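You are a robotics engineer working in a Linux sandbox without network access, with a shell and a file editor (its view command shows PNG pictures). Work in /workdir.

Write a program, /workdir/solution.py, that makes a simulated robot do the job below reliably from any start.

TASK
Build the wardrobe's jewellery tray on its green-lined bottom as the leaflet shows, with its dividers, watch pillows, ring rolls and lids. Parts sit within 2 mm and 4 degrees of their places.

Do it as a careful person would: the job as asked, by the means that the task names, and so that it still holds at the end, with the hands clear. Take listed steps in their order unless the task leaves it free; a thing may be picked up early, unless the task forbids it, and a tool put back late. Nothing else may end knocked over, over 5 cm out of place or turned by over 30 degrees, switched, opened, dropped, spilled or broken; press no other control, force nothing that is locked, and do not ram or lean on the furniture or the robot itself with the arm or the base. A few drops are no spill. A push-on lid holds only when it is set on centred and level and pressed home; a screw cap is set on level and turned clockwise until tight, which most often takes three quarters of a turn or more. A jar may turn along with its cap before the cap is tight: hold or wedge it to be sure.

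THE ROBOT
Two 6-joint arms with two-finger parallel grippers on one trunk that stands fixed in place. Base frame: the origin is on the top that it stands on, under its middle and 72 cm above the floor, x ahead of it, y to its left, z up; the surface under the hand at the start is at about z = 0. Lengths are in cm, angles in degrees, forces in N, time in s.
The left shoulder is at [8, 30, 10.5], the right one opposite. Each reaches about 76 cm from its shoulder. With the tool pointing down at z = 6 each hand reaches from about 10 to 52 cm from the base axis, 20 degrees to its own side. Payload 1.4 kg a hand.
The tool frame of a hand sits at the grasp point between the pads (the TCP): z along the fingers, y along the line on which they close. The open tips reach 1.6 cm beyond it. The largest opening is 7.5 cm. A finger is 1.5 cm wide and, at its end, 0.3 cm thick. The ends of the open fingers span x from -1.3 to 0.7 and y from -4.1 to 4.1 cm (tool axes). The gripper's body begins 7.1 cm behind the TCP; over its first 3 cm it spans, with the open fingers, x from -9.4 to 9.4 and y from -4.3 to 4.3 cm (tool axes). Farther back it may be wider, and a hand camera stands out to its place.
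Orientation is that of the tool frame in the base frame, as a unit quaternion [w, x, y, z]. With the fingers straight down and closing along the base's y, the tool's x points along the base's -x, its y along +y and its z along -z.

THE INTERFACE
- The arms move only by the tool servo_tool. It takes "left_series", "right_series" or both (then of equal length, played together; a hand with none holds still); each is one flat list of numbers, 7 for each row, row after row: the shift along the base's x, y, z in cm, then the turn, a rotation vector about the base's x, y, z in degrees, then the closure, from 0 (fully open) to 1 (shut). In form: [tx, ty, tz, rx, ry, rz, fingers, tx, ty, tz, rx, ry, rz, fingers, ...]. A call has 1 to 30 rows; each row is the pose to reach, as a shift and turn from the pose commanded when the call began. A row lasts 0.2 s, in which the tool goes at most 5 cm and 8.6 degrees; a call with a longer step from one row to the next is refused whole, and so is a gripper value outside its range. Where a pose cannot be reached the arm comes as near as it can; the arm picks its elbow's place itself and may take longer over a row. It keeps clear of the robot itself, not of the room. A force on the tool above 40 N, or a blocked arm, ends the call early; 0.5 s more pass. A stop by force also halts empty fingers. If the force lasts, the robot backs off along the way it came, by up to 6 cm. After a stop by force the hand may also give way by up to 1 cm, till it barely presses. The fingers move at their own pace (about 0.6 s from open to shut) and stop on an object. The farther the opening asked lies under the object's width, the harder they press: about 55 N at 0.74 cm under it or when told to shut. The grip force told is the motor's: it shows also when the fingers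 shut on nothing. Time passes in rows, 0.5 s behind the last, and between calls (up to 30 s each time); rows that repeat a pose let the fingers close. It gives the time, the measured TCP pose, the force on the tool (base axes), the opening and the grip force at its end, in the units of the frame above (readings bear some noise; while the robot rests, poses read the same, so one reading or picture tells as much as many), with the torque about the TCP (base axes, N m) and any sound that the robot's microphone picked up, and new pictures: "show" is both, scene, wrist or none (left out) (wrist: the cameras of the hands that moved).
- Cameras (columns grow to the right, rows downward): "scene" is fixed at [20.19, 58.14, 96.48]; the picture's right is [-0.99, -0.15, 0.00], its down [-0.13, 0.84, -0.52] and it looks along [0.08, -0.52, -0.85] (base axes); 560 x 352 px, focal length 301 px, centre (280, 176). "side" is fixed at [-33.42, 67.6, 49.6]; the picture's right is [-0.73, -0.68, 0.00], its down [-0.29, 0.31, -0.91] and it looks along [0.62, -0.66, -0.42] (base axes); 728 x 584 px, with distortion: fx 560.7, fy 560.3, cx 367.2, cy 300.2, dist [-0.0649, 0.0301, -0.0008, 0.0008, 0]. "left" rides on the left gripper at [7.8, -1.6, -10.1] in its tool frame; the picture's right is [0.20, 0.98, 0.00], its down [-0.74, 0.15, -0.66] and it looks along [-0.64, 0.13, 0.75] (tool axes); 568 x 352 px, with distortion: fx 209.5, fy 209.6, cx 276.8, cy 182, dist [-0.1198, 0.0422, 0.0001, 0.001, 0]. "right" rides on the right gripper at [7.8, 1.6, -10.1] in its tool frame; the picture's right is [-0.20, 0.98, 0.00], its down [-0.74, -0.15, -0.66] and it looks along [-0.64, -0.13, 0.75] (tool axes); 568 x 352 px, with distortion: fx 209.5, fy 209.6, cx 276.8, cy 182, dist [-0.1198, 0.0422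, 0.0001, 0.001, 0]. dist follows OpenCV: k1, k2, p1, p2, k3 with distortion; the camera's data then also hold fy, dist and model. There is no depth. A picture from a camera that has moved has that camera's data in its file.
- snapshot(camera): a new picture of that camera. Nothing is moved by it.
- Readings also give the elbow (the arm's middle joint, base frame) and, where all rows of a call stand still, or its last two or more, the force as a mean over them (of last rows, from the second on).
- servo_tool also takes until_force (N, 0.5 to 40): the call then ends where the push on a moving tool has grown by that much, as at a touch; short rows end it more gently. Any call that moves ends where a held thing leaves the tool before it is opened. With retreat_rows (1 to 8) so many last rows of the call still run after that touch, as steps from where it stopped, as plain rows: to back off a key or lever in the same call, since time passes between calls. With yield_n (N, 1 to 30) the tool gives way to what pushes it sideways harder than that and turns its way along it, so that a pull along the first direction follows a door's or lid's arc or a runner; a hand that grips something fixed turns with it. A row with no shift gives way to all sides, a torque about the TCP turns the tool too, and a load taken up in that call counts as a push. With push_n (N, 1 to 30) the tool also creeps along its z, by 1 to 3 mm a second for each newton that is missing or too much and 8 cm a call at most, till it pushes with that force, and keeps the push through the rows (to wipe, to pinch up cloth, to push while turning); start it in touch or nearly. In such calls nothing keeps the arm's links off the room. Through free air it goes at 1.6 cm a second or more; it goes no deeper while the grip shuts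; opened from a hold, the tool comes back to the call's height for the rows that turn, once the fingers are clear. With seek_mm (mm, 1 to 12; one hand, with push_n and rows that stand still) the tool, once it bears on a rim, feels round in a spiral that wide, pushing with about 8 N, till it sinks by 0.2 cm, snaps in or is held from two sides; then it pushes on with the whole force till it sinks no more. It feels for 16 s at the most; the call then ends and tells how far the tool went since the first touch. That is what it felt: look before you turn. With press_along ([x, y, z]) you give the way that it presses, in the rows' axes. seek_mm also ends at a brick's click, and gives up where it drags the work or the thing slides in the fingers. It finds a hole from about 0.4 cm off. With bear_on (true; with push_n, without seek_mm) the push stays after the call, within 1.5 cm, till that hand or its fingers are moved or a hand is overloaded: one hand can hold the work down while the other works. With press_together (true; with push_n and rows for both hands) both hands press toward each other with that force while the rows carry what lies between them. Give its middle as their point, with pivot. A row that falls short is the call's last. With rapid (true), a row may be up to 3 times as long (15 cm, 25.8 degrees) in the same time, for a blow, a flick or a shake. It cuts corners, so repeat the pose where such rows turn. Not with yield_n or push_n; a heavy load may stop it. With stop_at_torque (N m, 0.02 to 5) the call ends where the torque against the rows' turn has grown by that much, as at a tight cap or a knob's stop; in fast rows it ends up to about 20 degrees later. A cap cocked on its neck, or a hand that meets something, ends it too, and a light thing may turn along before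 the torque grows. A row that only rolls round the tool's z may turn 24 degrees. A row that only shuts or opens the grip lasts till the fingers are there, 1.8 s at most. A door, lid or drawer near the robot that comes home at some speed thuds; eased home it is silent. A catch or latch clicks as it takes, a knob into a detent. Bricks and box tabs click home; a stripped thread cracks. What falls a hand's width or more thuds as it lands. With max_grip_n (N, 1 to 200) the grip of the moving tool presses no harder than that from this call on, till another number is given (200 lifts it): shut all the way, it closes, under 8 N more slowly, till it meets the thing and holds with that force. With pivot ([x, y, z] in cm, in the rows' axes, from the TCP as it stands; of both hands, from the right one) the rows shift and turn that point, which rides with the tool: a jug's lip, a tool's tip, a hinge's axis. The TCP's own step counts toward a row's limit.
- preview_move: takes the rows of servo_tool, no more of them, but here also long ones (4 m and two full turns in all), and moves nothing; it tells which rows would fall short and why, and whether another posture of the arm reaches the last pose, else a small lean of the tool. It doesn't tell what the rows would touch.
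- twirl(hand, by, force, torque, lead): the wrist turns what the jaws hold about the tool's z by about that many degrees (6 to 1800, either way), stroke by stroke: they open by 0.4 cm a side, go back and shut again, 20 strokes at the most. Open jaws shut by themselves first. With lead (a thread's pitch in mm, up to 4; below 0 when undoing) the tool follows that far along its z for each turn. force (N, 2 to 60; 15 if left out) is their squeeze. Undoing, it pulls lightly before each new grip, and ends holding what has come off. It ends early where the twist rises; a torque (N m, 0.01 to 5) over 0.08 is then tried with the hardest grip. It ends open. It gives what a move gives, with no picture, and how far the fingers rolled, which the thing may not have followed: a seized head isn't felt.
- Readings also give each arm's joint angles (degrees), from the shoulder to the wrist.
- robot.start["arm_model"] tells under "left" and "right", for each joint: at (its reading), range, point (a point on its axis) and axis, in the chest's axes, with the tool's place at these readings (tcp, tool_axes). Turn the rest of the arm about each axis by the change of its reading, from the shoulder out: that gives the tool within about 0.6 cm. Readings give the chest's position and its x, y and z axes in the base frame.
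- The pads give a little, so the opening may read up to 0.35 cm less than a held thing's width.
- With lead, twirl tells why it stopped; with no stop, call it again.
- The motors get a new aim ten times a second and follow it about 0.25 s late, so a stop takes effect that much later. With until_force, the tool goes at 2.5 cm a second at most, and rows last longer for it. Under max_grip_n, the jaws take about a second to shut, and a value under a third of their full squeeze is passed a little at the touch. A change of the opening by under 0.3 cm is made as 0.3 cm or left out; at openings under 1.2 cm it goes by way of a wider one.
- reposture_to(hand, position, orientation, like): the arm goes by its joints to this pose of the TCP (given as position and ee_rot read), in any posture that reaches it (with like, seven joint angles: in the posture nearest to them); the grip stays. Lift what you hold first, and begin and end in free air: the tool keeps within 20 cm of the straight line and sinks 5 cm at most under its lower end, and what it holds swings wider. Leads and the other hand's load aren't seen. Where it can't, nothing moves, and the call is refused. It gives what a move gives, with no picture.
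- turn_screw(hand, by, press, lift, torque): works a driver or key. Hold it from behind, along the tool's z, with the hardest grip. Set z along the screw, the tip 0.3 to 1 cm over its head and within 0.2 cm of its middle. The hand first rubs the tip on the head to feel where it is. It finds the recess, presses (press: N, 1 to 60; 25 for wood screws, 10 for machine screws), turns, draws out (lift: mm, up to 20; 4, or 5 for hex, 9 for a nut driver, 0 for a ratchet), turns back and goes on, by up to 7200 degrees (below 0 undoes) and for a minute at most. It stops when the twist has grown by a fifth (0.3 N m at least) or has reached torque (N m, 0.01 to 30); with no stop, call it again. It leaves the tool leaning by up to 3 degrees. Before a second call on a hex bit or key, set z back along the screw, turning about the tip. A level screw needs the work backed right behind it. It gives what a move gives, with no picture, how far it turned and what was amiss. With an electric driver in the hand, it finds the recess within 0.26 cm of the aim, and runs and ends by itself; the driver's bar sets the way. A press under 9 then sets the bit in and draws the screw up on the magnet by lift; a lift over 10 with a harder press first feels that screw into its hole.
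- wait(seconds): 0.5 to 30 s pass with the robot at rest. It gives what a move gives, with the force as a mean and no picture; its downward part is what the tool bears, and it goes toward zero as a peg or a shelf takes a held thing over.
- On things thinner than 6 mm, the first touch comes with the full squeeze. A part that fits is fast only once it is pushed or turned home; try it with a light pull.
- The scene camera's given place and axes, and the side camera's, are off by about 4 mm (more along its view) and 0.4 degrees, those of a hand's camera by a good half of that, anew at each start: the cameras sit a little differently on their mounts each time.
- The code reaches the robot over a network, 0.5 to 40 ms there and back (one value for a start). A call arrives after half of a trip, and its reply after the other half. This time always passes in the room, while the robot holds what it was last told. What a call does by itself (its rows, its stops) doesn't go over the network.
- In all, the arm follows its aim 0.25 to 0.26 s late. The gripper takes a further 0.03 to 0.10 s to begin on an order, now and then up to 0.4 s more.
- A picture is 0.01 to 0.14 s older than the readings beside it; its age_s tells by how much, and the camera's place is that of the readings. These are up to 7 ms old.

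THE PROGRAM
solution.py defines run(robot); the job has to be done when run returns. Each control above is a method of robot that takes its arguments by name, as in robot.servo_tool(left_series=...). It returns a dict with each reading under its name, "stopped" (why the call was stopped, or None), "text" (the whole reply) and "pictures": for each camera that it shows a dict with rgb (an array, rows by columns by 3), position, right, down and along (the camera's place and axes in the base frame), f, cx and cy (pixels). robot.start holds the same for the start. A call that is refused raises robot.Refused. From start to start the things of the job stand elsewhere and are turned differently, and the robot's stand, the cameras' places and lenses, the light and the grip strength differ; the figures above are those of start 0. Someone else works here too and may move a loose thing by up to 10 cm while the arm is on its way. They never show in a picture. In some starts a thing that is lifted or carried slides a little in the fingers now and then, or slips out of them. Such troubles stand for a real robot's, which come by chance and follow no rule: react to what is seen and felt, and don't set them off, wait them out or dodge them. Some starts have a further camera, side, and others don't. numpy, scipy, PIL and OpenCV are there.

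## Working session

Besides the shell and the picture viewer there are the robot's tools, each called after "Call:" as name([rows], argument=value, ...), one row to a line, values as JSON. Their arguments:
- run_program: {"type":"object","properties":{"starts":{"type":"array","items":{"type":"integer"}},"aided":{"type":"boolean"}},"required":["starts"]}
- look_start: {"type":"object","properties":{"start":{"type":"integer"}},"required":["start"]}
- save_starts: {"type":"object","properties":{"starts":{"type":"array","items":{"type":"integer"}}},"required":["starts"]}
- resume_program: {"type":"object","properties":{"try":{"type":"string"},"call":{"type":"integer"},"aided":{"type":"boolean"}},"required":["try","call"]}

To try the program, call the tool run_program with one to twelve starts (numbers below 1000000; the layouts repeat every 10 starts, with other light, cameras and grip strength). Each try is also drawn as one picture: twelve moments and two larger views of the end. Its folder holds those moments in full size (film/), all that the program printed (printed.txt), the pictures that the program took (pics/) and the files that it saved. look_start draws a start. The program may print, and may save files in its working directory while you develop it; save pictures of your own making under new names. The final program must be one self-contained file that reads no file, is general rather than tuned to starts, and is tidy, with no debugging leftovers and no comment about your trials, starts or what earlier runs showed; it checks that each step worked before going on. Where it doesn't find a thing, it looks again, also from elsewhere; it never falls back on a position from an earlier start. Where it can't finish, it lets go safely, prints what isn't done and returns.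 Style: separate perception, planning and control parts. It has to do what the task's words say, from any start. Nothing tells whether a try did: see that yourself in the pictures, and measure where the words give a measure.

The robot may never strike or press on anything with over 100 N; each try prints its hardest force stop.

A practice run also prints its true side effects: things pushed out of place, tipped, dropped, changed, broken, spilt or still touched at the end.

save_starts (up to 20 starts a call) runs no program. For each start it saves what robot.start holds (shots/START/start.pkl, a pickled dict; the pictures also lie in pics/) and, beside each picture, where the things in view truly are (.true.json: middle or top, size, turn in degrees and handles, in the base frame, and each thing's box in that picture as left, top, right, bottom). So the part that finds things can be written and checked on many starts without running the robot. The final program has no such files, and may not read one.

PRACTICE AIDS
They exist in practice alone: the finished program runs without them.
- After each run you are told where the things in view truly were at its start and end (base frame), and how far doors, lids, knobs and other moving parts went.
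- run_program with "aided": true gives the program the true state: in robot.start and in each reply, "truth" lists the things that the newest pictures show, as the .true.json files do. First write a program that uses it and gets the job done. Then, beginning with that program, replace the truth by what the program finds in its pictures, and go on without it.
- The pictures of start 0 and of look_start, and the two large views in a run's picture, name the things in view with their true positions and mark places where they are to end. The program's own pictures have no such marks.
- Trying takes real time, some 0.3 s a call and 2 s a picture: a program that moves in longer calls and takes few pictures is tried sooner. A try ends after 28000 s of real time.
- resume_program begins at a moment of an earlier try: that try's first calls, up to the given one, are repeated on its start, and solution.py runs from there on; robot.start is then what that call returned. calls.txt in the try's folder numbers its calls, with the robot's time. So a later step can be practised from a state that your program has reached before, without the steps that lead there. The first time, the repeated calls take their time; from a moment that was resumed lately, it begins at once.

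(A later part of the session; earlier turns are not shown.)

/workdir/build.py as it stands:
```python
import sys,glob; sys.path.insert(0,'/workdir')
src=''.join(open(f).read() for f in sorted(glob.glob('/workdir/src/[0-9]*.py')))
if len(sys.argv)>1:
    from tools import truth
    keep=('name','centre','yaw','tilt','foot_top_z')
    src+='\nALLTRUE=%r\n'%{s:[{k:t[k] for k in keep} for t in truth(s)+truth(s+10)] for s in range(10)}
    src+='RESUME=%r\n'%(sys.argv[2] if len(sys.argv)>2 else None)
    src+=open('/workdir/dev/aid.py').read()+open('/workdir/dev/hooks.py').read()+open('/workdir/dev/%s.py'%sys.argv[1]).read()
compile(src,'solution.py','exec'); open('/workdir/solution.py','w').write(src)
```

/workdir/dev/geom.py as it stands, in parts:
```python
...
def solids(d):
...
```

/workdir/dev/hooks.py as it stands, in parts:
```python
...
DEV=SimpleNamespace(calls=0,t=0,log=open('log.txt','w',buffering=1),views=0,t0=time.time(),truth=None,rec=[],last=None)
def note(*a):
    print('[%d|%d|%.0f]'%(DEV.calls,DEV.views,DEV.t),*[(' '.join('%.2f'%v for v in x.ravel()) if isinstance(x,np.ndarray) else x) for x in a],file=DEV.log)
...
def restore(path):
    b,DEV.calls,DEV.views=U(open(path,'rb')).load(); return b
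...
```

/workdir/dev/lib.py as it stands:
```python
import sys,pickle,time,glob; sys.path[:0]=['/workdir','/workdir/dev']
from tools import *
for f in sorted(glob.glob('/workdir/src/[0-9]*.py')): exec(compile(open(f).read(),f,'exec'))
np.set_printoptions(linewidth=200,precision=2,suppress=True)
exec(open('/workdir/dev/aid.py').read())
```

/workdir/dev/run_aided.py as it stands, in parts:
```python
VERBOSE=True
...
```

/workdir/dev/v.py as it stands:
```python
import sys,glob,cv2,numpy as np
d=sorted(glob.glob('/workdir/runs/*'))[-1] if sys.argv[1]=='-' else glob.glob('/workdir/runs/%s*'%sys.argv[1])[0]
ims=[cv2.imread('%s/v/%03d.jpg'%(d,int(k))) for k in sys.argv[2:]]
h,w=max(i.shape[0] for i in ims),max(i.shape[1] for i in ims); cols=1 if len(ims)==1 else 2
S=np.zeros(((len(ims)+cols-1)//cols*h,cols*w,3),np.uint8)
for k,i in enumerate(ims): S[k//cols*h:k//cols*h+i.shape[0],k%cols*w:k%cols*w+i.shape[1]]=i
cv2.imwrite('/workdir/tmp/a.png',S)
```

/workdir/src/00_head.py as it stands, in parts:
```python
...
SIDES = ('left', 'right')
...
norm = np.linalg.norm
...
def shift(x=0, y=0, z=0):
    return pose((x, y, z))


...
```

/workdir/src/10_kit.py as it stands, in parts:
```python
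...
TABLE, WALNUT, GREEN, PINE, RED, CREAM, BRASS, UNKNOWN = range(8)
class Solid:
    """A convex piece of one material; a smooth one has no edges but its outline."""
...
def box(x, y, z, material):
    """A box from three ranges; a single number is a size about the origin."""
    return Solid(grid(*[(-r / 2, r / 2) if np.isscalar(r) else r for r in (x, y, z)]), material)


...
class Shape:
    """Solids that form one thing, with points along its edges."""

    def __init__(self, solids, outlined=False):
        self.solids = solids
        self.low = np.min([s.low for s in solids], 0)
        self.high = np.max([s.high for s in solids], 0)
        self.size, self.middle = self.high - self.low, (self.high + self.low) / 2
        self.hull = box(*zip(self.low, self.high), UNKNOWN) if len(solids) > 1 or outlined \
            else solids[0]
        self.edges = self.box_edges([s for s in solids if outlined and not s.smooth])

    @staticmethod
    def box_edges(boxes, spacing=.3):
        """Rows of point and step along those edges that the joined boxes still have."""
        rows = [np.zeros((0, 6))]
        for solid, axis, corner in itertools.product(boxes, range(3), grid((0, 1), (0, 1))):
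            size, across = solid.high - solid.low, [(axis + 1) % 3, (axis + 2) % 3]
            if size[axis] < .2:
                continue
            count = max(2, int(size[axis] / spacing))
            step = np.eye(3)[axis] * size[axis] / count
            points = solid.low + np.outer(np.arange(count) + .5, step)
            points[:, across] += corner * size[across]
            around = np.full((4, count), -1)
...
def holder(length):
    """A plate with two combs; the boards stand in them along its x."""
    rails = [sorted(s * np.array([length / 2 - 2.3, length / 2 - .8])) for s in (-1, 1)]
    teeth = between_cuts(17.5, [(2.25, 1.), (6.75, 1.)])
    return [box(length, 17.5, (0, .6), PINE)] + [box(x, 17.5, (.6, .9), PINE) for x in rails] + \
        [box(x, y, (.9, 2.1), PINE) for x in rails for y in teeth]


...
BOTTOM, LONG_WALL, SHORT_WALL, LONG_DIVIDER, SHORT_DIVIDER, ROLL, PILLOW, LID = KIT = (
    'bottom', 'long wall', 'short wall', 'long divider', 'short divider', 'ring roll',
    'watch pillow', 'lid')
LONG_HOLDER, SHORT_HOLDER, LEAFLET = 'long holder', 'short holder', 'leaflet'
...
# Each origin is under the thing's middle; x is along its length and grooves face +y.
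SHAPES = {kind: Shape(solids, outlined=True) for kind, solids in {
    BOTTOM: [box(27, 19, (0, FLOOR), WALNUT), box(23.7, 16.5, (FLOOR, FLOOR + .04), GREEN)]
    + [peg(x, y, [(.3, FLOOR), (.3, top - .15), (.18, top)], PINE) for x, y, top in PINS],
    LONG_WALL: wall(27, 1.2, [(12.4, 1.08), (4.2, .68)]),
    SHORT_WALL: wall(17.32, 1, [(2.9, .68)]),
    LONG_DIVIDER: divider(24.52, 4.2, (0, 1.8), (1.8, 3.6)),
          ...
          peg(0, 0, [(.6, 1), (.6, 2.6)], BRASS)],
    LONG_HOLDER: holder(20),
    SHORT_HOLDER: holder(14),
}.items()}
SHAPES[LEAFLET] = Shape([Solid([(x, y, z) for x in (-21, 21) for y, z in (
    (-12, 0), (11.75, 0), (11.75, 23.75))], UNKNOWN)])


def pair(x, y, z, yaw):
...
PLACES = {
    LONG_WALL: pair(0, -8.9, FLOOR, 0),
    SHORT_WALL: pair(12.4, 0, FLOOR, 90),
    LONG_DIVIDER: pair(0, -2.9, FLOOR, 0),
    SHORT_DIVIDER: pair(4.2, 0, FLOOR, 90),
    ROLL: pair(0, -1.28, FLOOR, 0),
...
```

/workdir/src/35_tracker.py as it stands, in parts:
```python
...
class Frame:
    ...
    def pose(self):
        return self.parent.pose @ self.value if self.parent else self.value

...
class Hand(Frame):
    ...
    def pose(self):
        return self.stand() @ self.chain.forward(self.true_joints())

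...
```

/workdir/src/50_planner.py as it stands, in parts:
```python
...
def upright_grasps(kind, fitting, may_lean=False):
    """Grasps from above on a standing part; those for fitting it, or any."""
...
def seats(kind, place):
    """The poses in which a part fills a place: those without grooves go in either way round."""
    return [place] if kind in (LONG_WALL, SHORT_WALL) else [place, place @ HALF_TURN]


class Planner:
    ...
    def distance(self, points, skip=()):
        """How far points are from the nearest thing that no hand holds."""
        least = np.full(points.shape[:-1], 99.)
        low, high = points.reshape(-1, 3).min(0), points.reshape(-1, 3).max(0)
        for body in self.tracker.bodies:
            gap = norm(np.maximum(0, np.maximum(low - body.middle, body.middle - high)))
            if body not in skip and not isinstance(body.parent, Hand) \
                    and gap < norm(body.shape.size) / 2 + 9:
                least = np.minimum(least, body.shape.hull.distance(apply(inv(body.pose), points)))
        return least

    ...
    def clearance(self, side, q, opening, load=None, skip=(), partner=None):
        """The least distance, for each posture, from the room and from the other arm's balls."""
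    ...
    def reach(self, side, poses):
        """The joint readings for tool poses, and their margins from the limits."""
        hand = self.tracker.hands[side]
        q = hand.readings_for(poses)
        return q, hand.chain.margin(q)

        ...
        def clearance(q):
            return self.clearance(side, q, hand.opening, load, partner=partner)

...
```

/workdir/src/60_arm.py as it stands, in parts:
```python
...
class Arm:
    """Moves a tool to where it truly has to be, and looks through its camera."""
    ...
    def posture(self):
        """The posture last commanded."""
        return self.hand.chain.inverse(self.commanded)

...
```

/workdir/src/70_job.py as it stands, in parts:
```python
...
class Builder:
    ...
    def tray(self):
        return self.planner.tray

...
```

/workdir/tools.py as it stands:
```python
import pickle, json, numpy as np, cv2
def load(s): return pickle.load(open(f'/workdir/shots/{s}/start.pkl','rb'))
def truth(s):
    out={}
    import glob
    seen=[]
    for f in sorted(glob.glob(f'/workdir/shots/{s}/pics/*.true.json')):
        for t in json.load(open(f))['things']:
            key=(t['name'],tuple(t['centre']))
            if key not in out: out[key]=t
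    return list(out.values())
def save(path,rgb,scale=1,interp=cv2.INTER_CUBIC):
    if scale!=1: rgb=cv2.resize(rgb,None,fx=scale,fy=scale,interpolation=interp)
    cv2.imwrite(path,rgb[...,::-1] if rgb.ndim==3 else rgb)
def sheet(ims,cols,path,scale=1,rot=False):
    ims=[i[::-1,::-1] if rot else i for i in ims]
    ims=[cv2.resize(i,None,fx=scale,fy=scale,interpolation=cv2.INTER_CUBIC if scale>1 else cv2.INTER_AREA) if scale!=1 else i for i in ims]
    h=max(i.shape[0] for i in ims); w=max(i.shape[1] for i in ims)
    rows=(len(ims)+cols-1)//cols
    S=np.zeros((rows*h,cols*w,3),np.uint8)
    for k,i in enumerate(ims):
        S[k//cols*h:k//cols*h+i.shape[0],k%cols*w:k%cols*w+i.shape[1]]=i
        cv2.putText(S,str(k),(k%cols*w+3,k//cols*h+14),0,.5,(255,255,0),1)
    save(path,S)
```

View /workdir/tmp/a.png

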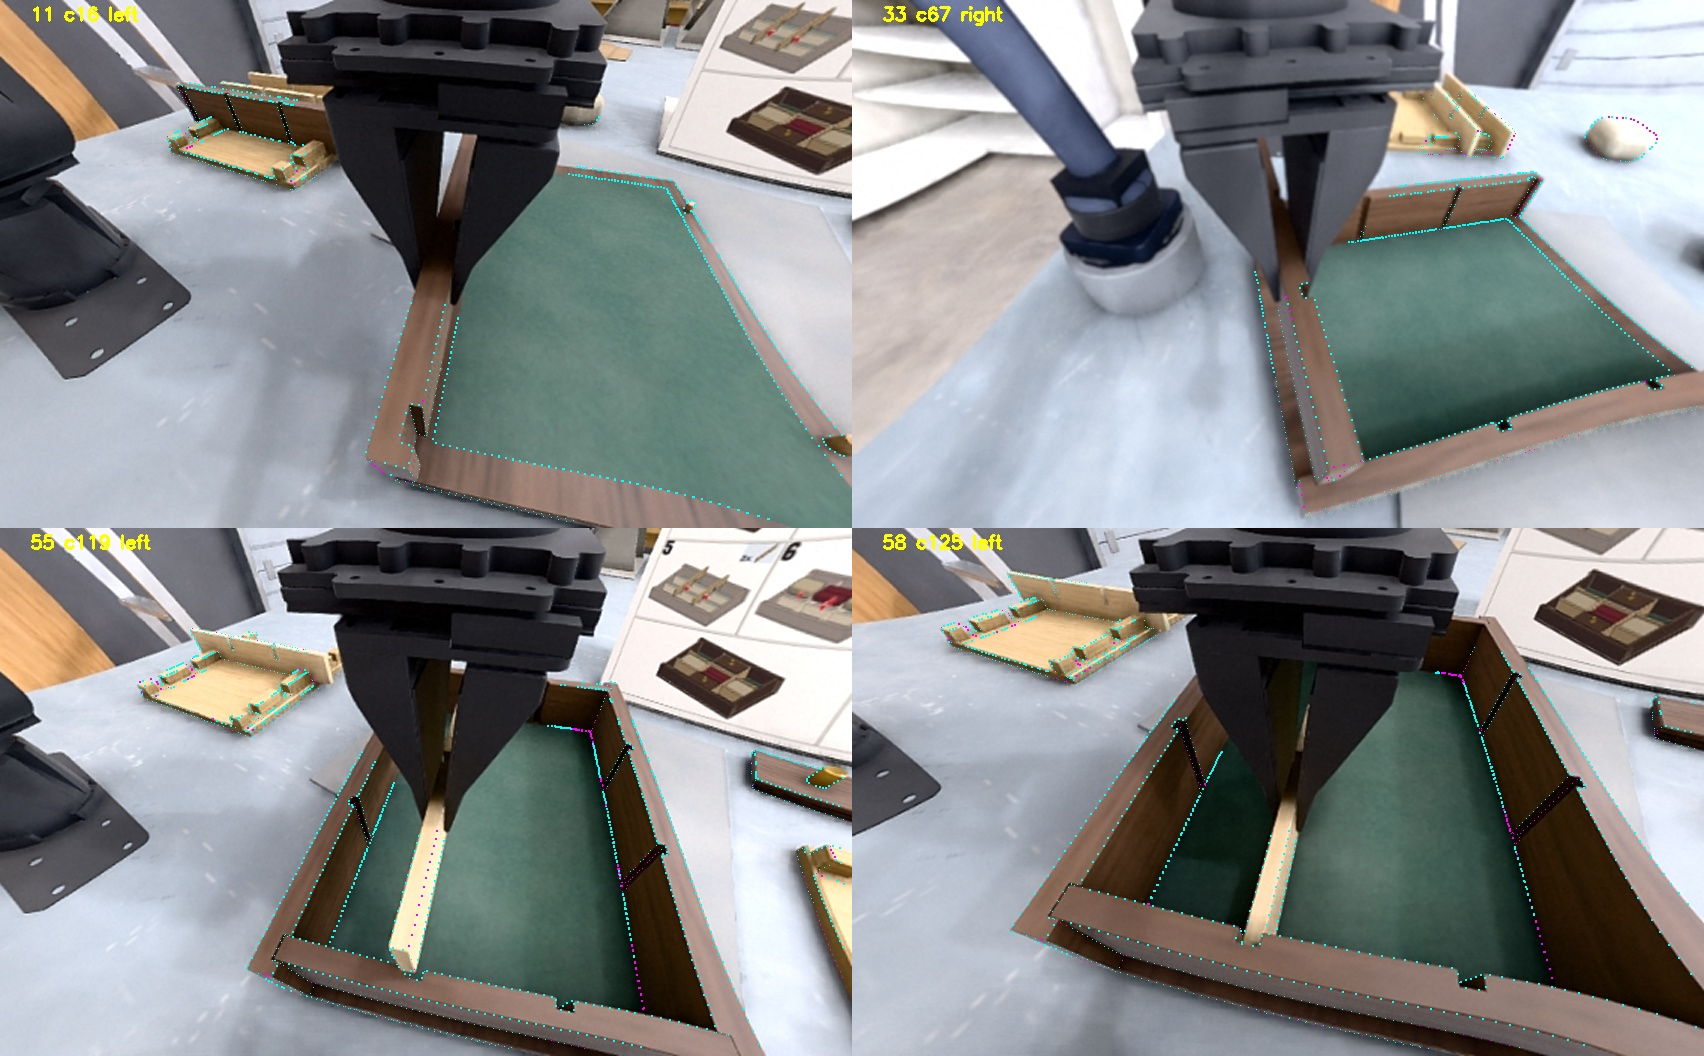

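```bash
cd /workdir; cat > dev/cp.py <<'EOF'
exec(open('/workdir/dev/lib.py').read())
import os; os.chdir('/workdir/tmp'); VERBOSE=False
exec(open('/workdir/dev/hooks.py').read()); DEV.robot=None; DEV.log=sys.stdout; os.chdir('/workdir')
EOF
cat > dev/t11.py <<'EOF'
exec(open('/workdir/dev/cp.py').read())
b=restore('runs/009_start0/cp/0129.pkl'); pl=b.planner; tr=b.tracker
loose=[x for x in tr.bodies if x.kind==LONG_DIVIDER and x.place is None]; done=[x for x in tr.bodies if x.kind==LONG_DIVIDER and x.place is not None]
free=[p for p in PLACES[LONG_DIVIDER] if norm(p[:3,3]-done[0].place[:3,3])>.1]
print(loose[0].pose, free[0][:3,3])
for side in SIDES:
    print(side,tr.hands[side].value[:15])
    for g in upright_grasps(LONG_DIVIDER,True):
        for seat in seats(LONG_DIVIDER,free[0]):
            q,m=pl.reach(side,np.array([pl.tray.pose@shift(z=h)@seat@g.pose for h in (0,5.8)]))
            if m.min()>-5: print(g.pose[:3,3],g.pose[:3,2],m,q[1], pl.clearance(side,q,1.6,None,[x for x in tr.bodies if pl.tray in (x,x.parent)]+loose))
EOF
python dev/t11.py 2>&1 | head -50
```

```text
[[ 0.13  0.99  0.   31.08]
 [-0.99  0.13 -0.   35.42]
 [-0.   -0.    1.    0.86]
 [ 0.    0.    0.    1.  ]] [0.  2.9 0.8]
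left [ 1.52  0.06 -0.16 -0.32 -0.46  0.02 -0.05 -0.23  0.63  3.14 -0.53 -1.28  0.41 -0.02  0.15]
[6.2 0.  3.1] [ 0.  0. -1.] [18.87 13.94] [ 59.17  27.72  74.87  74.06  90.23 -99.17] [2.73 8.53]
[6.2 0.  3.1] [ 0.  0. -1.] [27.12 14.51] [64.37 26.49 76.65 73.49 90.16 86.03] [2.75 8.55]
[6.2 0.  3.1] [ 0.17  0.   -0.98] [22.86 17.99] [ 63.24  26.39  79.11  70.01 100.11 -95.19] [2.61 8.41]
[6.2 0.  3.1] [ 0.17  0.   -0.98] [26.97 14.53] [60.29 27.89 76.93 73.47 80.35 81.8 ] [2.63 8.44]
[6.2 0.  3.1] [-0.17  0.   -0.98] [14.49  9.  ] [  55.02   30.21   70.     79.     80.6  -103.55] [2.65 8.45]
[6.2 0.  3.1] [-0.17  0.   -0.98] [26.38 13.69] [ 68.71  26.06  76.06  74.31 100.11  90.35] [2.67 8.47]
[6.2 0.  3.1] [ 0.34  0.   -0.94] [26.63 21.27] [ 67.07  26.19  82.76  66.73 110.11 -91.43] [2.55 8.35]
[6.2 0.  3.1] [ 0.34  0.   -0.94] [25.92 13.75] [56.61 30.22 76.89 74.25 70.79 77.44] [2.57 8.37]
[6.2 0.  3.1] [-0.34  0.   -0.94] [9.52 2.99] [  50.96   33.9    64.41   85.01   71.42 -108.51] [2.62 8.42]
[6.2 0.  3.1] [-0.34  0.   -0.94] [22.93 11.98] [ 73.12  26.67  75.15  76.02 110.03  94.99] [2.64 8.44]
[6.2 0.  3.1] [ 0.5   0.   -0.87] [30.34 23.81] [ 70.48  27.09  85.8   64.19 120.09 -87.73] [2.54 8.34]
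[6.2 0.  3.1] [ 0.5   0.   -0.87] [23.85 12.07] [53.44 33.42 76.49 75.93 61.6  72.72] [2.56 8.36]
[6.2 0.  3.1] [ 0.64  0.   -0.77] [34.21 25.55] [ 73.36  29.04  88.18  62.45 129.96 -83.88] [2.58 8.38]
[6.2 0.  3.1] [ 0.64  0.   -0.77] [20.5   9.25] [50.86 37.47 75.61 78.75 52.85 67.3 ] [2.6 8.4]
[-6.2  0.   3.1] [-0.  0. -1.] [27.12 14.51] [64.37 26.49 76.65 73.49 90.16 86.03] [2.75 8.55]
[-6.2  0.   3.1] [-0.  0. -1.] [18.87 13.94] [ 59.17  27.72  74.87  74.06  90.23 -99.17] [2.73 8.53]
[-6.2  0.   3.1] [-0.17  0.   -0.98] [26.97 14.53] [60.29 27.89 76.93 73.47 80.35 81.8 ] [2.63 8.44]
[-6.2  0.   3.1] [-0.17  0.   -0.98] [22.86 17.99] [ 63.24  26.39  79.11  70.01 100.11 -95.19] [2.61 8.41]
[-6.2  0.   3.1] [ 0.17 -0.   -0.98] [26.38 13.69] [ 68.71  26.06  76.06  74.31 100.11  90.35] [2.67 8.47]
[-6.2  0.   3.1] [ 0.17 -0.   -0.98] [14.49  9.  ] [  55.02   30.21   70.     79.     80.6  -103.55] [2.65 8.45]
[-6.2  0.   3.1] [-0.34  0.   -0.94] [25.92 13.75] [56.61 30.22 76.89 74.25 70.79 77.44] [2.57 8.37]
[-6.2  0.   3.1] [-0.34  0.   -0.94] [26.63 21.27] [ 67.07  26.19  82.76  66.73 110.11 -91.43] [2.55 8.35]
[-6.2  0.   3.1] [ 0.34 -0.   -0.94] [22.93 11.98] [ 73.12  26.67  75.15  76.02 110.03  94.99] [2.64 8.44]
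[-6.2  0.   3.1] [ 0.34 -0.   -0.94] [9.52 2.99] [  50.96   33.9    64.41   85.01   71.42 -108.51] [2.62 8.42]
[-6.2  0.   3.1] [-0.5   0.   -0.87] [23.85 12.07] [53.44 33.42 76.49 75.93 61.6  72.72] [2.56 8.36]
[-6.2  0.   3.1] [-0.5   0.   -0.87] [30.34 23.81] [ 70.48  27.09  85.8   64.19 120.09 -87.73] [2.54 8.34]
[-6.2  0.   3.1] [-0.64  0.   -0.77] [20.5   9.25] [50.86 37.47 75.61 78.75 52.85 67.3 ] [2.6 8.4]
[-6.2  0.   3.1] [-0.64  0.   -0.77] [34.21 25.55] [ 73.36  29.04  88.18  62.45 129.96 -83.88] [2.58 8.38]
right [ 0.92  0.27 -0.01 -0.14 -1.15 -0.08  0.63 -0.14  0.74  1.44  0.64  1.47  0.71 -0.01  0.32]
[6.2 0.  3.1] [ 0.  0. -1.] [32.19 19.09] [-54.86   7.04 101.89  68.91  90.56 -35.16] [2.75 8.55]
[6.2 0.  3.1] [ 0.17  0.   -0.98] [24.14 11.43] [-52.16  14.84  95.06  76.57  95.65 -31.9 ] [2.64 8.44]
[6.2 0.  3.1] [-0.17  0.   -0.98] [39.98 26.54] [-58.18  -0.48 108.82  61.46  84.58 -38.23] [2.67 8.47]
[6.2 0.  3.1] [ 0.34  0.   -0.94] [15.86  3.61] [-50.03  22.8   88.43  84.39  99.96 -28.49] [2.57 8.27]
[6.2 0.  3.1] [-0.34  0.   -0.94] [47.53 33.77] [-62.2   -7.55 115.78  54.23  77.61 -41.09] [2.64 8.44]
[6.2 0.  3.1] [ 0.5   0.   -0.87] [ 7.4  -4.27] [-48.37  30.78  82.15  92.27 103.58 -24.93] [2.56 7.04]
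[-6.2  0.   3.1] [-0.  0. -1.] [32.19 19.09] [-54.86   7.04 101.89  68.91  90.56 -35.16] [2.75 8.55]
[-6.2  0.   3.1] [-0.17  0.   -0.98] [24.14 11.43] [-52.16  14.84  95.06  76.57  95.65 -31.9 ] [2.64 8.44]
[-6.2  0.   3.1] [ 0.17 -0.   -0.98] [39.98 26.54] [-58.18  -0.48 108.82  61.46  84.58 -38.23] [2.67 8.47]
[-6.2  0.   3.1] [-0.34  0.   -0.94] [15.86  3.61] [-50.03  22.8   88.43  84.39  99.96 -28.49] [2.57 8.27]
[-6.2  0.   3.1] [ 0.34 -0.   -0.94] [47.53 33.77] [-62.2   -7.55 115.78  54.23  77.61 -41.09] [2.64 8.44]
[-6.2  0.   3.1] [-0.5   0.   -0.87] [ 7.4  -4.27] [-48.37  30.78  82.15  92.27 103.58 -24.93] [2.56 7.04]
```

```bash
cd /workdir; python - <<'EOF'
p='/workdir/src/10_kit.py'; s=open(p).read()
s=s.replace('''    """Solids that form one thing, with points along its edges."""

    def __init__(self, solids, outlined=False):
        self.solids = solids
        self.low = np.min([s.low for s in solids], 0)
        self.high = np.max([s.high for s in solids], 0)
        self.size, self.middle = self.high - self.low, (self.high + self.low) / 2
        self.hull = box(*zip(self.low, self.high), UNKNOWN) if len(solids) > 1 or outlined \\
            else solids[0]
        self.edges = self.box_edges([s for s in solids if outlined and not s.smooth])

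    @staticmethod
    def box_edges(boxes, spacing=.3):
        """Rows of point and step along those edges that the joined boxes still have."""
        rows = [np.zeros((0, 6))]
''','''    """Solids that form one thing, and fewer that bound it for the arms to keep clear of."""

    def __init__(self, solids, bounds=None):
        self.solids = solids
        self.low = np.min([s.low for s in solids], 0)
        self.high = np.max([s.high for s in solids], 0)
        self.size, self.middle = self.high - self.low, (self.high + self.low) / 2
        self.bounds = bounds or [box(*zip(self.low, self.high), UNKNOWN)]

    def distance(self, points):
        return np.min([bound.distance(points) for bound in self.bounds], 0)

    @cached_property
    def edges(self, spacing=.3):
        """Rows of point and step along those edges that the joined boxes still have."""
        boxes = [s for s in self.solids if len(s.cloud) == 8 and s.material != UNKNOWN]
        rows = [np.zeros((0, 6))]
''')
s=s.replace('''    return [box(length, 17.5, (0, .6), PINE)] + [box(x, 17.5, (.6, .9), PINE) for x in rails] + \\
        [box(x, y, (.9, 2.1), PINE) for x in rails for y in teeth]
''','''    plate = box(length, 17.5, (0, .6), PINE)
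    return Shape([plate] + [box(x, 17.5, (.6, .9), PINE) for x in rails]
                 + [box(x, y, (.9, 2.1), PINE) for x in rails for y in teeth],
                 bounds=[plate] + [box(x, 17.5, (.6, 2.1), PINE) for x in rails])
''')
s=s.replace("{kind: Shape(solids, outlined=True) for","{kind: Shape(solids) for")
s=s.replace('''    LONG_HOLDER: holder(20),
    SHORT_HOLDER: holder(14),
}.items()}
SHAPES[LEAFLET] = Shape([Solid([(x, y, z) for x in (-21, 21) for y, z in (
    (-12, 0), (11.75, 0), (11.75, 23.75))], UNKNOWN)])
''','''}.items()}
EASEL = [Solid([(x, y, z) for x in (-21, 21) for y, z in ((-12, 0), (11.75, 0), (11.75, 23.75))],
               UNKNOWN)]
SHAPES.update({LONG_HOLDER: holder(20), SHORT_HOLDER: holder(14), LEAFLET: Shape(EASEL, EASEL)})
''')
open(p,'w').write(s)
p='/workdir/src/50_planner.py'; s=open(p).read()
s=s.replace("body.shape.hull.distance(","body.shape.distance(")
open(p,'w').write(s)
p='/workdir/dev/hooks.py'; s=open(p).read()
s+='''
_lead=Arm.lead
def lead(self,poses,*a,**k):
    _lead(self,poses,*a,**k)
    if VERBOSE: note('    lead',len(poses),'dq',self.hand.joints-self.posture(),'q',*self.hand.joints.round().astype(int),'F',*np.round(DEV.last[self.side+'_wrist_force']).astype(int),'w',self.hand.opening)
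Arm.lead=lead
'''
open(p,'w').write(s)
EOF
python dev/t10.py 1 6 7 8 9 2>&1 | tail -8 | cut -c1-400; python build.py run_aided /workdir/runs/009_start0/cp/0129.pkl
```

```text
1 8s lw:R0 lw:R10 sw:R0 sw:R10 ld:L0 ld:R20 sd:R0 sd:R0 rr:R0 rr:R0 wp:L0*(12,6,-111) wp:R0 wp:L20*(11,6,69) wp:R10 l:R0 l:R0
Traceback (most recent call last):
  File "/workdir/dev/t10.py", line 26, in <module>
    S=pl.spot(side,body,g,places); go(side,pl.highest(side,S@g.pose,(5,3.5,2.2))); body.parent=None; body.value=S; tag+='(%d,%d,%d)'%(*S[:2,3],heading(S))
                                                           ~^~~~~~~
ValueError: matmul: Input operand 0 does not have enough dimensions (has 0, gufunc core with signature (n?,k),(k,m?)->(n?,m?) requires 1)
```

Call:
resume_program(try="009_start0", call=129, aided=true)

```text
start 0: the program ran to its end; ended at 850 s after 266 calls; force stops 0; side effects: none; picture: runs/010_start0/film.png
truly, at the start (base frame, cm): lined tray bottom middle [24.9, -1.6, 1.2], turned -160.0 degrees; long tray wall middle [22.2, 34.3, 3.2], turned -83.0 degrees; short tray wall middle [27.6, -24.2, 3.2], turned -179.0 degrees; long divider middle [31.1, 35.4, 2.7], turned -83.0 degrees; short divider middle [27.7, -33.2, 2.7], turned 1.0 degrees; watch pillow middle [55.3, 31.2, 1.9], turned -100.0 degrees; ring roll middle [29.1, -53.5, 1.6], turned -97.0 degrees; cell lid middle [42.7, -24.0, 1.3], turned -95.0 degrees; long tray wall middle [26.6, 34.9, 3.2], turned 97.0 degrees; short tray wall middle [27.6, -28.7, 3.2], turned 1.0 degrees; long divider middle [35.6, 36.0, 2.7], turned -83.0 degrees; short divider middle [27.7, -37.7, 2.7], turned 1.0 degrees; watch pillow middle [53.1, 7.4, 1.9], turned 46.0 degrees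; ring roll middle [34.7, -51.8, 1.6], turned -85.0 degrees; cell lid middle [41.3, -45.9, 1.3], turned 100.0 degrees; long board holder middle [28.9, 35.1, 1.1], turned -83.0 degrees
truly, at the end (base frame, cm): lined tray bottom middle [24.9, -1.6, 1.2], turned -160.0 degrees; long tray wall middle [21.8, 6.8, 3.5], turned -160.0 degrees; short tray wall middle [13.2, -5.8, 3.5], turned -70.0 degrees; long divider middle [25.9, -4.2, 3.0], turned -160.0 degrees; short divider middle [20.9, -3.0, 3.0], turned 110.0 degrees; watch pillow middle [17.3, -4.4, 3.1], turned 20.0 degrees; ring roll middle [25.4, -2.7, 2.8], turned 21.0 degrees; cell lid middle [26.9, -7.0, 5.5], turned -160.0 degrees; long tray wall middle [28.0, -9.9, 3.5], turned 20.0 degrees; short tray wall middle [36.5, 2.8, 3.5], turned 110.0 degrees; long divider middle [23.8, 1.2, 3.0], turned -160.0 degrees; short divider middle [28.8, 0.0, 3.0], turned 110.0 degrees; watch pillow middle [32.4, 1.4, 3.1], turned 20.0 degrees; ring roll middle [24.5, -0.3, 2.8], turned 20.0 degrees; cell lid middle [22.8, 3.9, 5.5], turned -159.0 degrees; long board holder middle [28.8, 35.1, 1.1], turned -83.0 degrees
```

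```bash
cd /workdir; d=$(ls -d runs/* | tail -1); echo $d; grep -v "  view" $d/log.txt | grep -v "lead" | cut -c1-160 | head -120
```

```text
runs/010_start0
[129|59|0] CHECKPOINT 288s
[129|59|0] long divider left True 31.09 35.42 2.66
[144|66|299] above -0.41 -0.18 -3.48 -0.40 -0.37 -4.35
[146|67|303] hover -0.29 -0.00 -0.43 -0.27 -0.07 -1.43
[148|68|306] hover -0.21 -0.10 -0.29 -0.19 -0.03 -1.29
[150|69|312] near -0.18 -0.09 0.87 -0.16 0.02 -0.18
[152|70|319] far -0.04 -0.06 0.70 -0.04 0.04 0.53
[154|71|326] down -0.04 -0.06 4.63 -0.04 0.04 4.60
[158|72|332] placed -0.03 -0.05 -0.14 -0.25 0.21 -0.30
[158|72|332] CHECKPOINT 375s
[158|72|332] short divider right True 27.63 -33.25 2.70
[170|77|358] above 0.25 0.15 -3.02 0.29 -0.12 -4.08
[172|78|362] hover -0.07 -0.04 -0.67 -0.05 -0.07 -1.52
[174|79|365] hover -0.09 0.05 -0.40 -0.07 0.06 -1.24
[176|80|371] near -0.13 0.01 0.74 -0.11 0.06 -0.12
[178|81|378] far -0.01 0.02 0.81 -0.01 0.01 0.78
[180|82|385] down -0.05 0.01 4.59 -0.05 -0.01 4.54
[184|83|390] placed 0.01 -0.02 -0.09 0.02 0.09 0.08
[184|83|390] CHECKPOINT 459s
[184|83|390] short divider right True 27.60 -37.06 2.68
[195|88|413] above 0.36 0.15 -3.46 0.39 -0.17 -4.37
[197|89|417] hover -0.07 0.07 -0.42 -0.05 0.02 -1.32
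[199|90|420] hover -0.09 -0.01 -0.30 -0.07 0.00 -1.16
[201|91|426] near -0.07 0.02 0.59 -0.05 0.07 -0.30
[203|92|433] far 0.00 0.02 0.68 0.00 -0.00 0.62
[205|93|440] down 0.01 -0.01 4.59 0.01 -0.06 4.56
[209|94|446] placed 0.01 0.01 -0.02 -0.01 -0.07 0.02
[209|94|446] CHECKPOINT 539s
[209|94|446] ring roll right True 29.07 -53.76 1.66
[225|101|481] hover -0.01 0.02 4.18 0.36 -0.07 0.14
[227|102|484] hover -0.06 -0.08 3.99 -0.09 0.28 0.03
[229|103|491] down -0.14 -0.06 3.51 0.45 -0.40 -0.19
[231|104|495] hover -0.10 -0.09 4.02 -0.09 0.29 0.07
[233|105|502] down -0.13 -0.02 3.50 0.44 -0.64 -0.18
[235|106|506] hover -0.04 -0.02 4.00 -0.09 0.19 -0.07
[237|107|513] down -0.17 -0.01 3.47 0.43 -0.38 -0.28
[239|108|516] hover -0.09 -0.02 4.04 -0.15 0.23 -0.10
[241|109|524] down -0.22 -0.02 3.38 0.36 -0.41 -0.22
[243|110|527] hover -0.10 -0.06 3.97 -0.28 0.20 -0.05
[245|111|534] down -0.21 0.01 3.31 0.41 -0.49 0.06
[247|112|538] hover -0.08 -0.03 3.94 -0.11 0.13 0.07
[249|113|545] down -0.25 0.00 3.23 0.43 -0.34 -0.13
[253|114|551] placed 0.00 0.00 0.00 0.00 0.00 0.00
[253|114|551] CHECKPOINT 716s
[253|114|551] ring roll right True 34.63 -51.97 1.68
[270|122|581] hover -0.08 0.02 4.19 0.13 0.04 -0.07
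[272|123|584] hover -0.13 -0.11 3.97 -0.13 0.27 -0.04
[274|124|591] down -0.39 -0.07 2.29 -0.09 0.70 0.06
[278|125|596] placed 0.00 0.00 0.00 0.00 0.00 0.00
[278|125|596] CHECKPOINT 777s
[278|125|596] watch pillow left True 55.27 31.10 1.93
[296|132|633] hover 0.07 0.10 4.85 0.33 -0.31 0.18
[298|133|636] hover -0.02 0.02 4.92 0.14 -0.10 -0.22
[300|134|644] down -0.03 -0.02 2.09 -0.43 -0.03 -0.15
[302|135|648] hover 0.04 0.09 4.71 0.40 -0.13 -0.07
[304|136|655] down 0.00 -0.08 2.04 -0.43 -0.01 -0.04
[308|137|660] placed -0.01 0.07 0.10 -1.23 -0.11 0.08
[308|137|660] CHECKPOINT 851s
[308|137|660] watch pillow left True 53.05 7.45 1.94
[322|143|685] hover -0.14 0.13 4.78 0.44 0.37 0.13
[324|144|688] hover -0.12 0.01 4.82 0.36 0.22 0.08
[326|145|695] down -0.06 -0.08 2.29 -0.42 -0.10 0.00
[328|146|699] hover -0.15 0.10 4.59 0.65 0.22 -0.07
[330|147|706] down -0.06 -0.10 2.29 -0.45 -0.16 -0.08
[332|148|710] hover -0.17 0.13 4.60 0.68 0.27 -0.24
[334|149|717] down -0.07 -0.11 2.29 -0.48 -0.04 -0.12
[336|150|721] hover -0.12 0.14 4.59 0.70 0.29 -0.21
[338|151|728] down -0.05 -0.13 2.30 -0.53 -0.01 -0.11
[340|152|732] hover -0.11 0.15 4.56 0.64 0.23 -0.02
[342|153|739] down 0.01 -0.12 2.30 -0.52 -0.14 -0.10
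[344|154|743] hover -0.13 0.10 4.67 0.63 0.21 -0.12
[346|155|750] down 0.01 -0.10 2.31 -0.41 -0.13 0.03
[350|156|756] placed 0.03 -0.07 0.16 1.53 0.66 0.27
[350|156|756] CHECKPOINT 990s
[350|156|756] lid right True 42.74 -24.28 1.23
[366|162|793] hover 0.00 0.06 1.77 0.01 -0.16 -0.14
[368|163|796] hover 0.11 0.11 1.59 0.19 -0.42 -0.16
[370|164|803] down -0.04 0.04 -0.17 -0.02 0.15 -0.17
[374|165|809] placed 0.00 0.03 -0.26 -0.28 0.98 -0.11
[374|165|809] CHECKPOINT 1042s
[374|165|809] lid right True 41.30 -46.20 1.26
[387|171|834] hover 0.00 0.11 1.60 0.21 0.09 -0.06
[389|172|837] hover 0.01 0.13 1.62 0.26 0.08 -0.02
[391|173|844] down -0.01 0.00 -0.14 -0.25 0.03 0.15
[395|174|850] placed 0.03 0.02 -0.22 -0.32 1.09 0.45
[395|174|850]    true bottom -0.03 0.09 0.76 yaw -0.4 tilt 0
[395|174|850]    true long wall -0.04 -8.88 3.02 yaw -0.4 tilt 0
[395|174|850]    true short wall 12.41 -0.06 3.02 yaw -0.4 tilt 0
[395|174|850]    true long divider -0.06 2.86 2.57 yaw -0.4 tilt 0
[395|174|850]    true short divider 4.21 -0.00 2.55 yaw -0.4 tilt 0
[395|174|850]    true watch pillow 8.07 0.05 2.64 yaw -0.4 tilt 0
[395|174|850]    true ring roll -0.11 1.28 2.36 yaw 0.6 tilt 0
[395|174|850]    true lid -0.01 5.83 5.08 yaw -0.4 tilt 0
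[395|174|850]    true long wall -0.04 8.94 3.10 yaw -0.4 tilt 0
[395|174|850]    true short wall -12.43 -0.01 3.09 yaw -0.4 tilt 0
[395|174|850]    true long divider 0.03 -2.93 2.54 yaw -0.4 tilt 0
[395|174|850]    true short divider -4.24 -0.06 2.57 yaw -0.4 tilt 0
[395|174|850]    true watch pillow -8.10 -0.12 2.68 yaw -0.4 tilt 0
[395|174|850]    true ring roll -0.10 -1.28 2.35 yaw -0.4 tilt 0
[395|174|850]    true lid 0.03 -5.82 5.03 yaw 0.6 tilt 0
[395|174|850] END 1086s
```

```bash
cd /workdir; python dev/v.py - 103 113 114 124 145 174; d=$(ls -d runs/* | tail -1); grep lead $d/log.txt | awk 'NR%4==0' | cut -c1-130 | head -40
```

```text
[138|63|290]     lead 7 dq 0.17 0.21 -0.14 0.06 -0.04 0.09 q -8 -3 126 53 91 90 F -1 0 0 w 3.01
[149|68|312]     lead 24 dq -0.02 0.23 -0.13 0.16 0.02 -0.19 q 65 26 80 70 92 87 F 1 -3 1 w 0.5
[157|71|332]     lead 6 dq -0.10 0.42 0.50 -0.33 -0.05 0.02 q 64 27 83 67 90 86 F -1 2 -2 w 1.51
[171|77|362]     lead 13 dq 0.14 0.01 -0.34 0.28 -0.15 -0.12 q -65 10 98 68 92 44 F 0 0 0 w 0.5
[179|81|385]     lead 28 dq 0.06 -0.38 -0.30 0.45 -0.05 0.01 q -67 13 107 57 91 43 F 0 2 3 w 0.5
[189|85|403]     lead 10 dq -0.00 -0.05 -0.29 0.12 0.12 0.04 q 17 0 124 54 89 17 F 1 1 0 w 3.01
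[200|90|426]     lead 24 dq -0.01 0.03 -0.20 0.33 -0.16 0.13 q -57 24 82 69 93 53 F -1 -1 0 w 0.5
[208|93|446]     lead 6 dq 0.07 0.63 0.12 0.02 0.09 0.14 q -58 26 83 69 91 52 F 0 -1 -2 w 1.51
[220|98|470]     lead 7 dq 0.08 0.55 0.35 -0.13 -0.03 -0.14 q 51 19 93 66 88 -47 F -1 1 -2 w 2.45
[230|103|495]     lead 12 dq 0.03 0.13 0.03 0.22 0.08 0.15 q -51 22 87 70 91 -31 F 0 0 0 w 2.45
[238|107|516]     lead 12 dq -0.00 0.07 0.03 0.16 0.01 -0.01 q -51 22 87 70 91 -31 F 0 -2 -1 w 2.45
[246|111|538]     lead 12 dq 0.08 0.10 0.24 -0.07 0.07 0.10 q -51 22 87 70 91 -31 F -1 -2 -1 w 2.45
[256|115|559]     lead 13 dq 0.17 -0.09 -0.30 0.28 0.05 0.10 q 43 27 86 66 89 -43 F -2 2 0 w 4.55
[265|119|572]     lead 7 dq 0.12 0.84 0.35 -0.11 0.00 -0.16 q 42 27 83 69 88 -44 F -1 1 -2 w 2.45
[275|124|593]     lead 4 dq -0.01 0.01 -0.04 -0.00 -0.02 -0.00 q -55 26 85 68 91 -34 F 1 1 1 w 2.44
[287|128|618]     lead 7 dq 0.04 0.40 -0.13 0.23 -0.08 -0.12 q 4 50 53 73 91 -95 F 1 1 0 w 7.0
[299|133|644]     lead 28 dq 0.12 -0.59 -0.15 0.28 -0.02 -0.11 q 67 20 94 62 90 88 F -1 3 1 w 4.96
[307|136|660]     lead 6 dq -0.11 0.50 0.76 -0.68 -0.02 -0.15 q 66 20 88 69 89 88 F -1 -2 -1 w 5.96
[321|142|685]     lead 13 dq 0.01 0.09 -0.03 0.07 -0.04 0.02 q 60 20 90 65 100 -99 F 0 1 0 w 4.96
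[329|146|706]     lead 28 dq -0.07 -0.51 -0.77 0.81 0.06 0.11 q 60 21 95 58 100 -99 F -3 3 2 w 4.96
[337|150|728]     lead 28 dq 0.06 -0.49 -0.82 0.88 -0.07 -0.08 q 60 21 95 58 100 -99 F 0 -1 3 w 4.96
[345|154|750]     lead 28 dq 0.01 -0.46 -0.83 0.93 0.05 0.09 q 60 21 95 58 100 -99 F 1 -2 4 w 4.96
[358|158|781]     lead 9 dq 0.14 -0.31 -0.11 0.04 -0.05 -0.09 q -16 26 94 58 90 69 F -2 0 0 w 3.44
[369|163|803]     lead 28 dq 0.09 -0.25 -0.05 0.02 -0.11 -0.09 q -45 16 98 63 90 -25 F 1 1 4 w 1.15
[379|167|821]     lead 9 dq 0.09 -0.18 -0.20 0.19 0.07 -0.08 q 30 33 83 62 89 -51 F 0 0 -1 w 3.65
[390|172|844]     lead 28 dq 0.00 -0.18 -0.06 0.07 -0.01 0.09 q -60 30 77 70 91 -41 F 1 1 1 w 1.15
```

View /workdir/tmp/a.png

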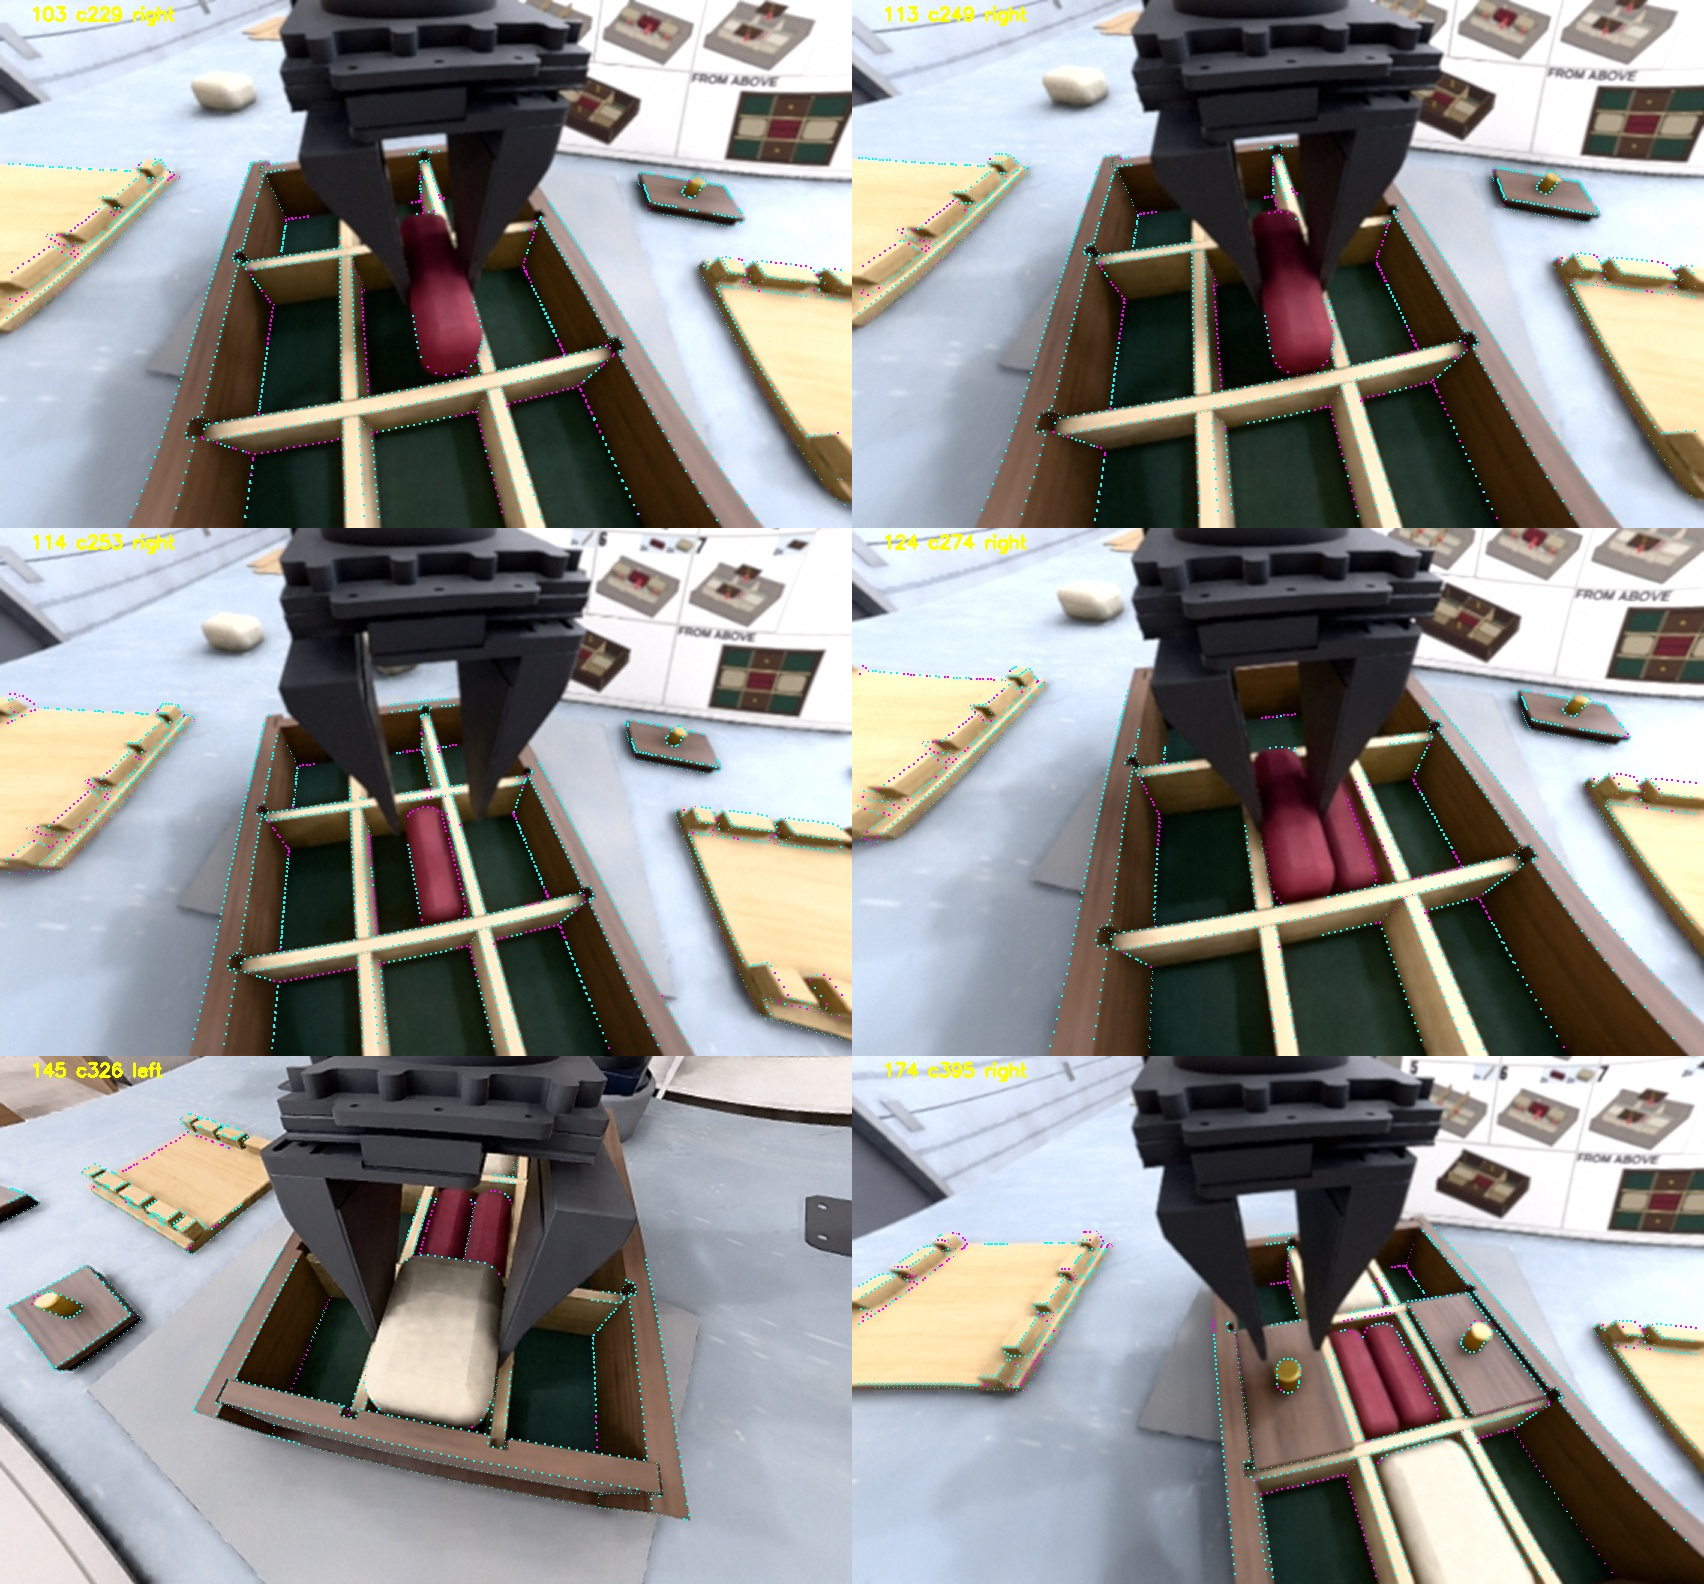

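```bash
cd /workdir; d=$(ls -d runs/* | tail -1); grep -n "" $d/log.txt | grep -E "\[(21[0-9]|22[0-9])\|" | cut -c1-170 | head -30; ls $d/pics | head -5; ls $d/pics | wc -l; python - <<'EOF'
import cv2,numpy as np,glob
d=sorted(glob.glob('/workdir/runs/*'))[-1]
ims=[]
for k in (95,96,97,98,127,129):
    im=cv2.imread(f'{d}/v/{k:03d}.jpg'); ims.append(cv2.resize(im[130:500,250:620],None,fx=1.4,fy=1.4,interpolation=cv2.INTER_CUBIC))
cv2.imwrite('/workdir/tmp/a.png',np.vstack([np.hstack(ims[:3]),np.hstack(ims[3:])]))
EOF
```

```text
97:[212|95|457]   view right H | rr0.9 rr0.8 ll1.0
98:[213|95|460]     lead 13 dq 0.06 -0.12 -0.16 0.12 0.07 0.18 q 52 20 96 62 89 -46 F -1 2 -1 w 4.51
99:[214|96|460]   view right H | rr0.9 rr0.8 ll1.0
100:[215|96|463]     lead 10 dq 0.07 -0.23 -0.01 -0.12 0.03 -0.03 q 52 21 100 56 89 -46 F 0 0 0 w 4.51
101:[216|97|463]   view right H | rr0.9 rr0.7 ll0.9
102:[217|97|465]     lead 7 dq 0.09 0.15 0.13 0.03 0.11 -0.13 q 51 21 100 57 88 -47 F -1 0 0 w 4.51
103:[218|98|465]   view right H | rr0.9 rr0.8 ll1.0
104:[220|98|470]     lead 7 dq 0.08 0.55 0.35 -0.13 -0.03 -0.14 q 51 19 93 66 88 -47 F -1 1 -2 w 2.45
105:[221|99|470]   view right H 28/0.90 | rr0.8 ll1.0
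106:[223|100|477]   view right H 29/0.81 | bb0.5 lw0.8 ld0.8 sd0.7 ll0.9 lw0.8 sw1.0 ld0.9 sd0.9 lh0.6 sh0.7
107:[224|100|481]     lead 13 dq 0.22 -0.14 0.04 -0.07 0.11 0.13 q -51 22 88 69 91 -31 F 0 1 1 w 2.45
108:[225|101|481]   view right H 26/0.74 | bb0.7 lw0.8 ld0.6 sd0.7 ll0.9 lw0.9 sw0.9 ld0.8 sd0.9 lh0.5 sh0.6
109:[225|101|481] hover -0.01 0.02 4.18 0.36 -0.07 0.14
110:[226|101|484]     lead 10 dq 0.06 0.26 -0.01 0.24 0.08 0.08 q -51 22 87 70 91 -31 F -2 -2 -2 w 2.45
111:[227|102|484]   view right H 27/0.66 | bb0.4 lw0.8 ld0.7 sd0.7 ll0.9 lw0.8 sw0.8 ld0.8 sd0.9 lh0.6 sh0.7
112:[227|102|484] hover -0.06 -0.08 3.99 -0.09 0.28 0.03
113:[228|102|491]     lead 28 dq 0.17 -1.46 -1.41 2.17 0.05 -0.06 q -51 21 90 67 91 -31 F -1 0 7 w 2.45
114:[229|103|491]   view right H 27/0.57 | bb0.5 lw0.8 ld0.7 sd0.7 ll0.9 lw0.8 sw0.8 ld0.7 sd0.9 lh0.6 sh0.7
115:[229|103|491] down -0.14 -0.06 3.51 0.45 -0.40 -0.19
158_left.json
158_left.png
161_left.json
161_left.png
163_left.json
232
```

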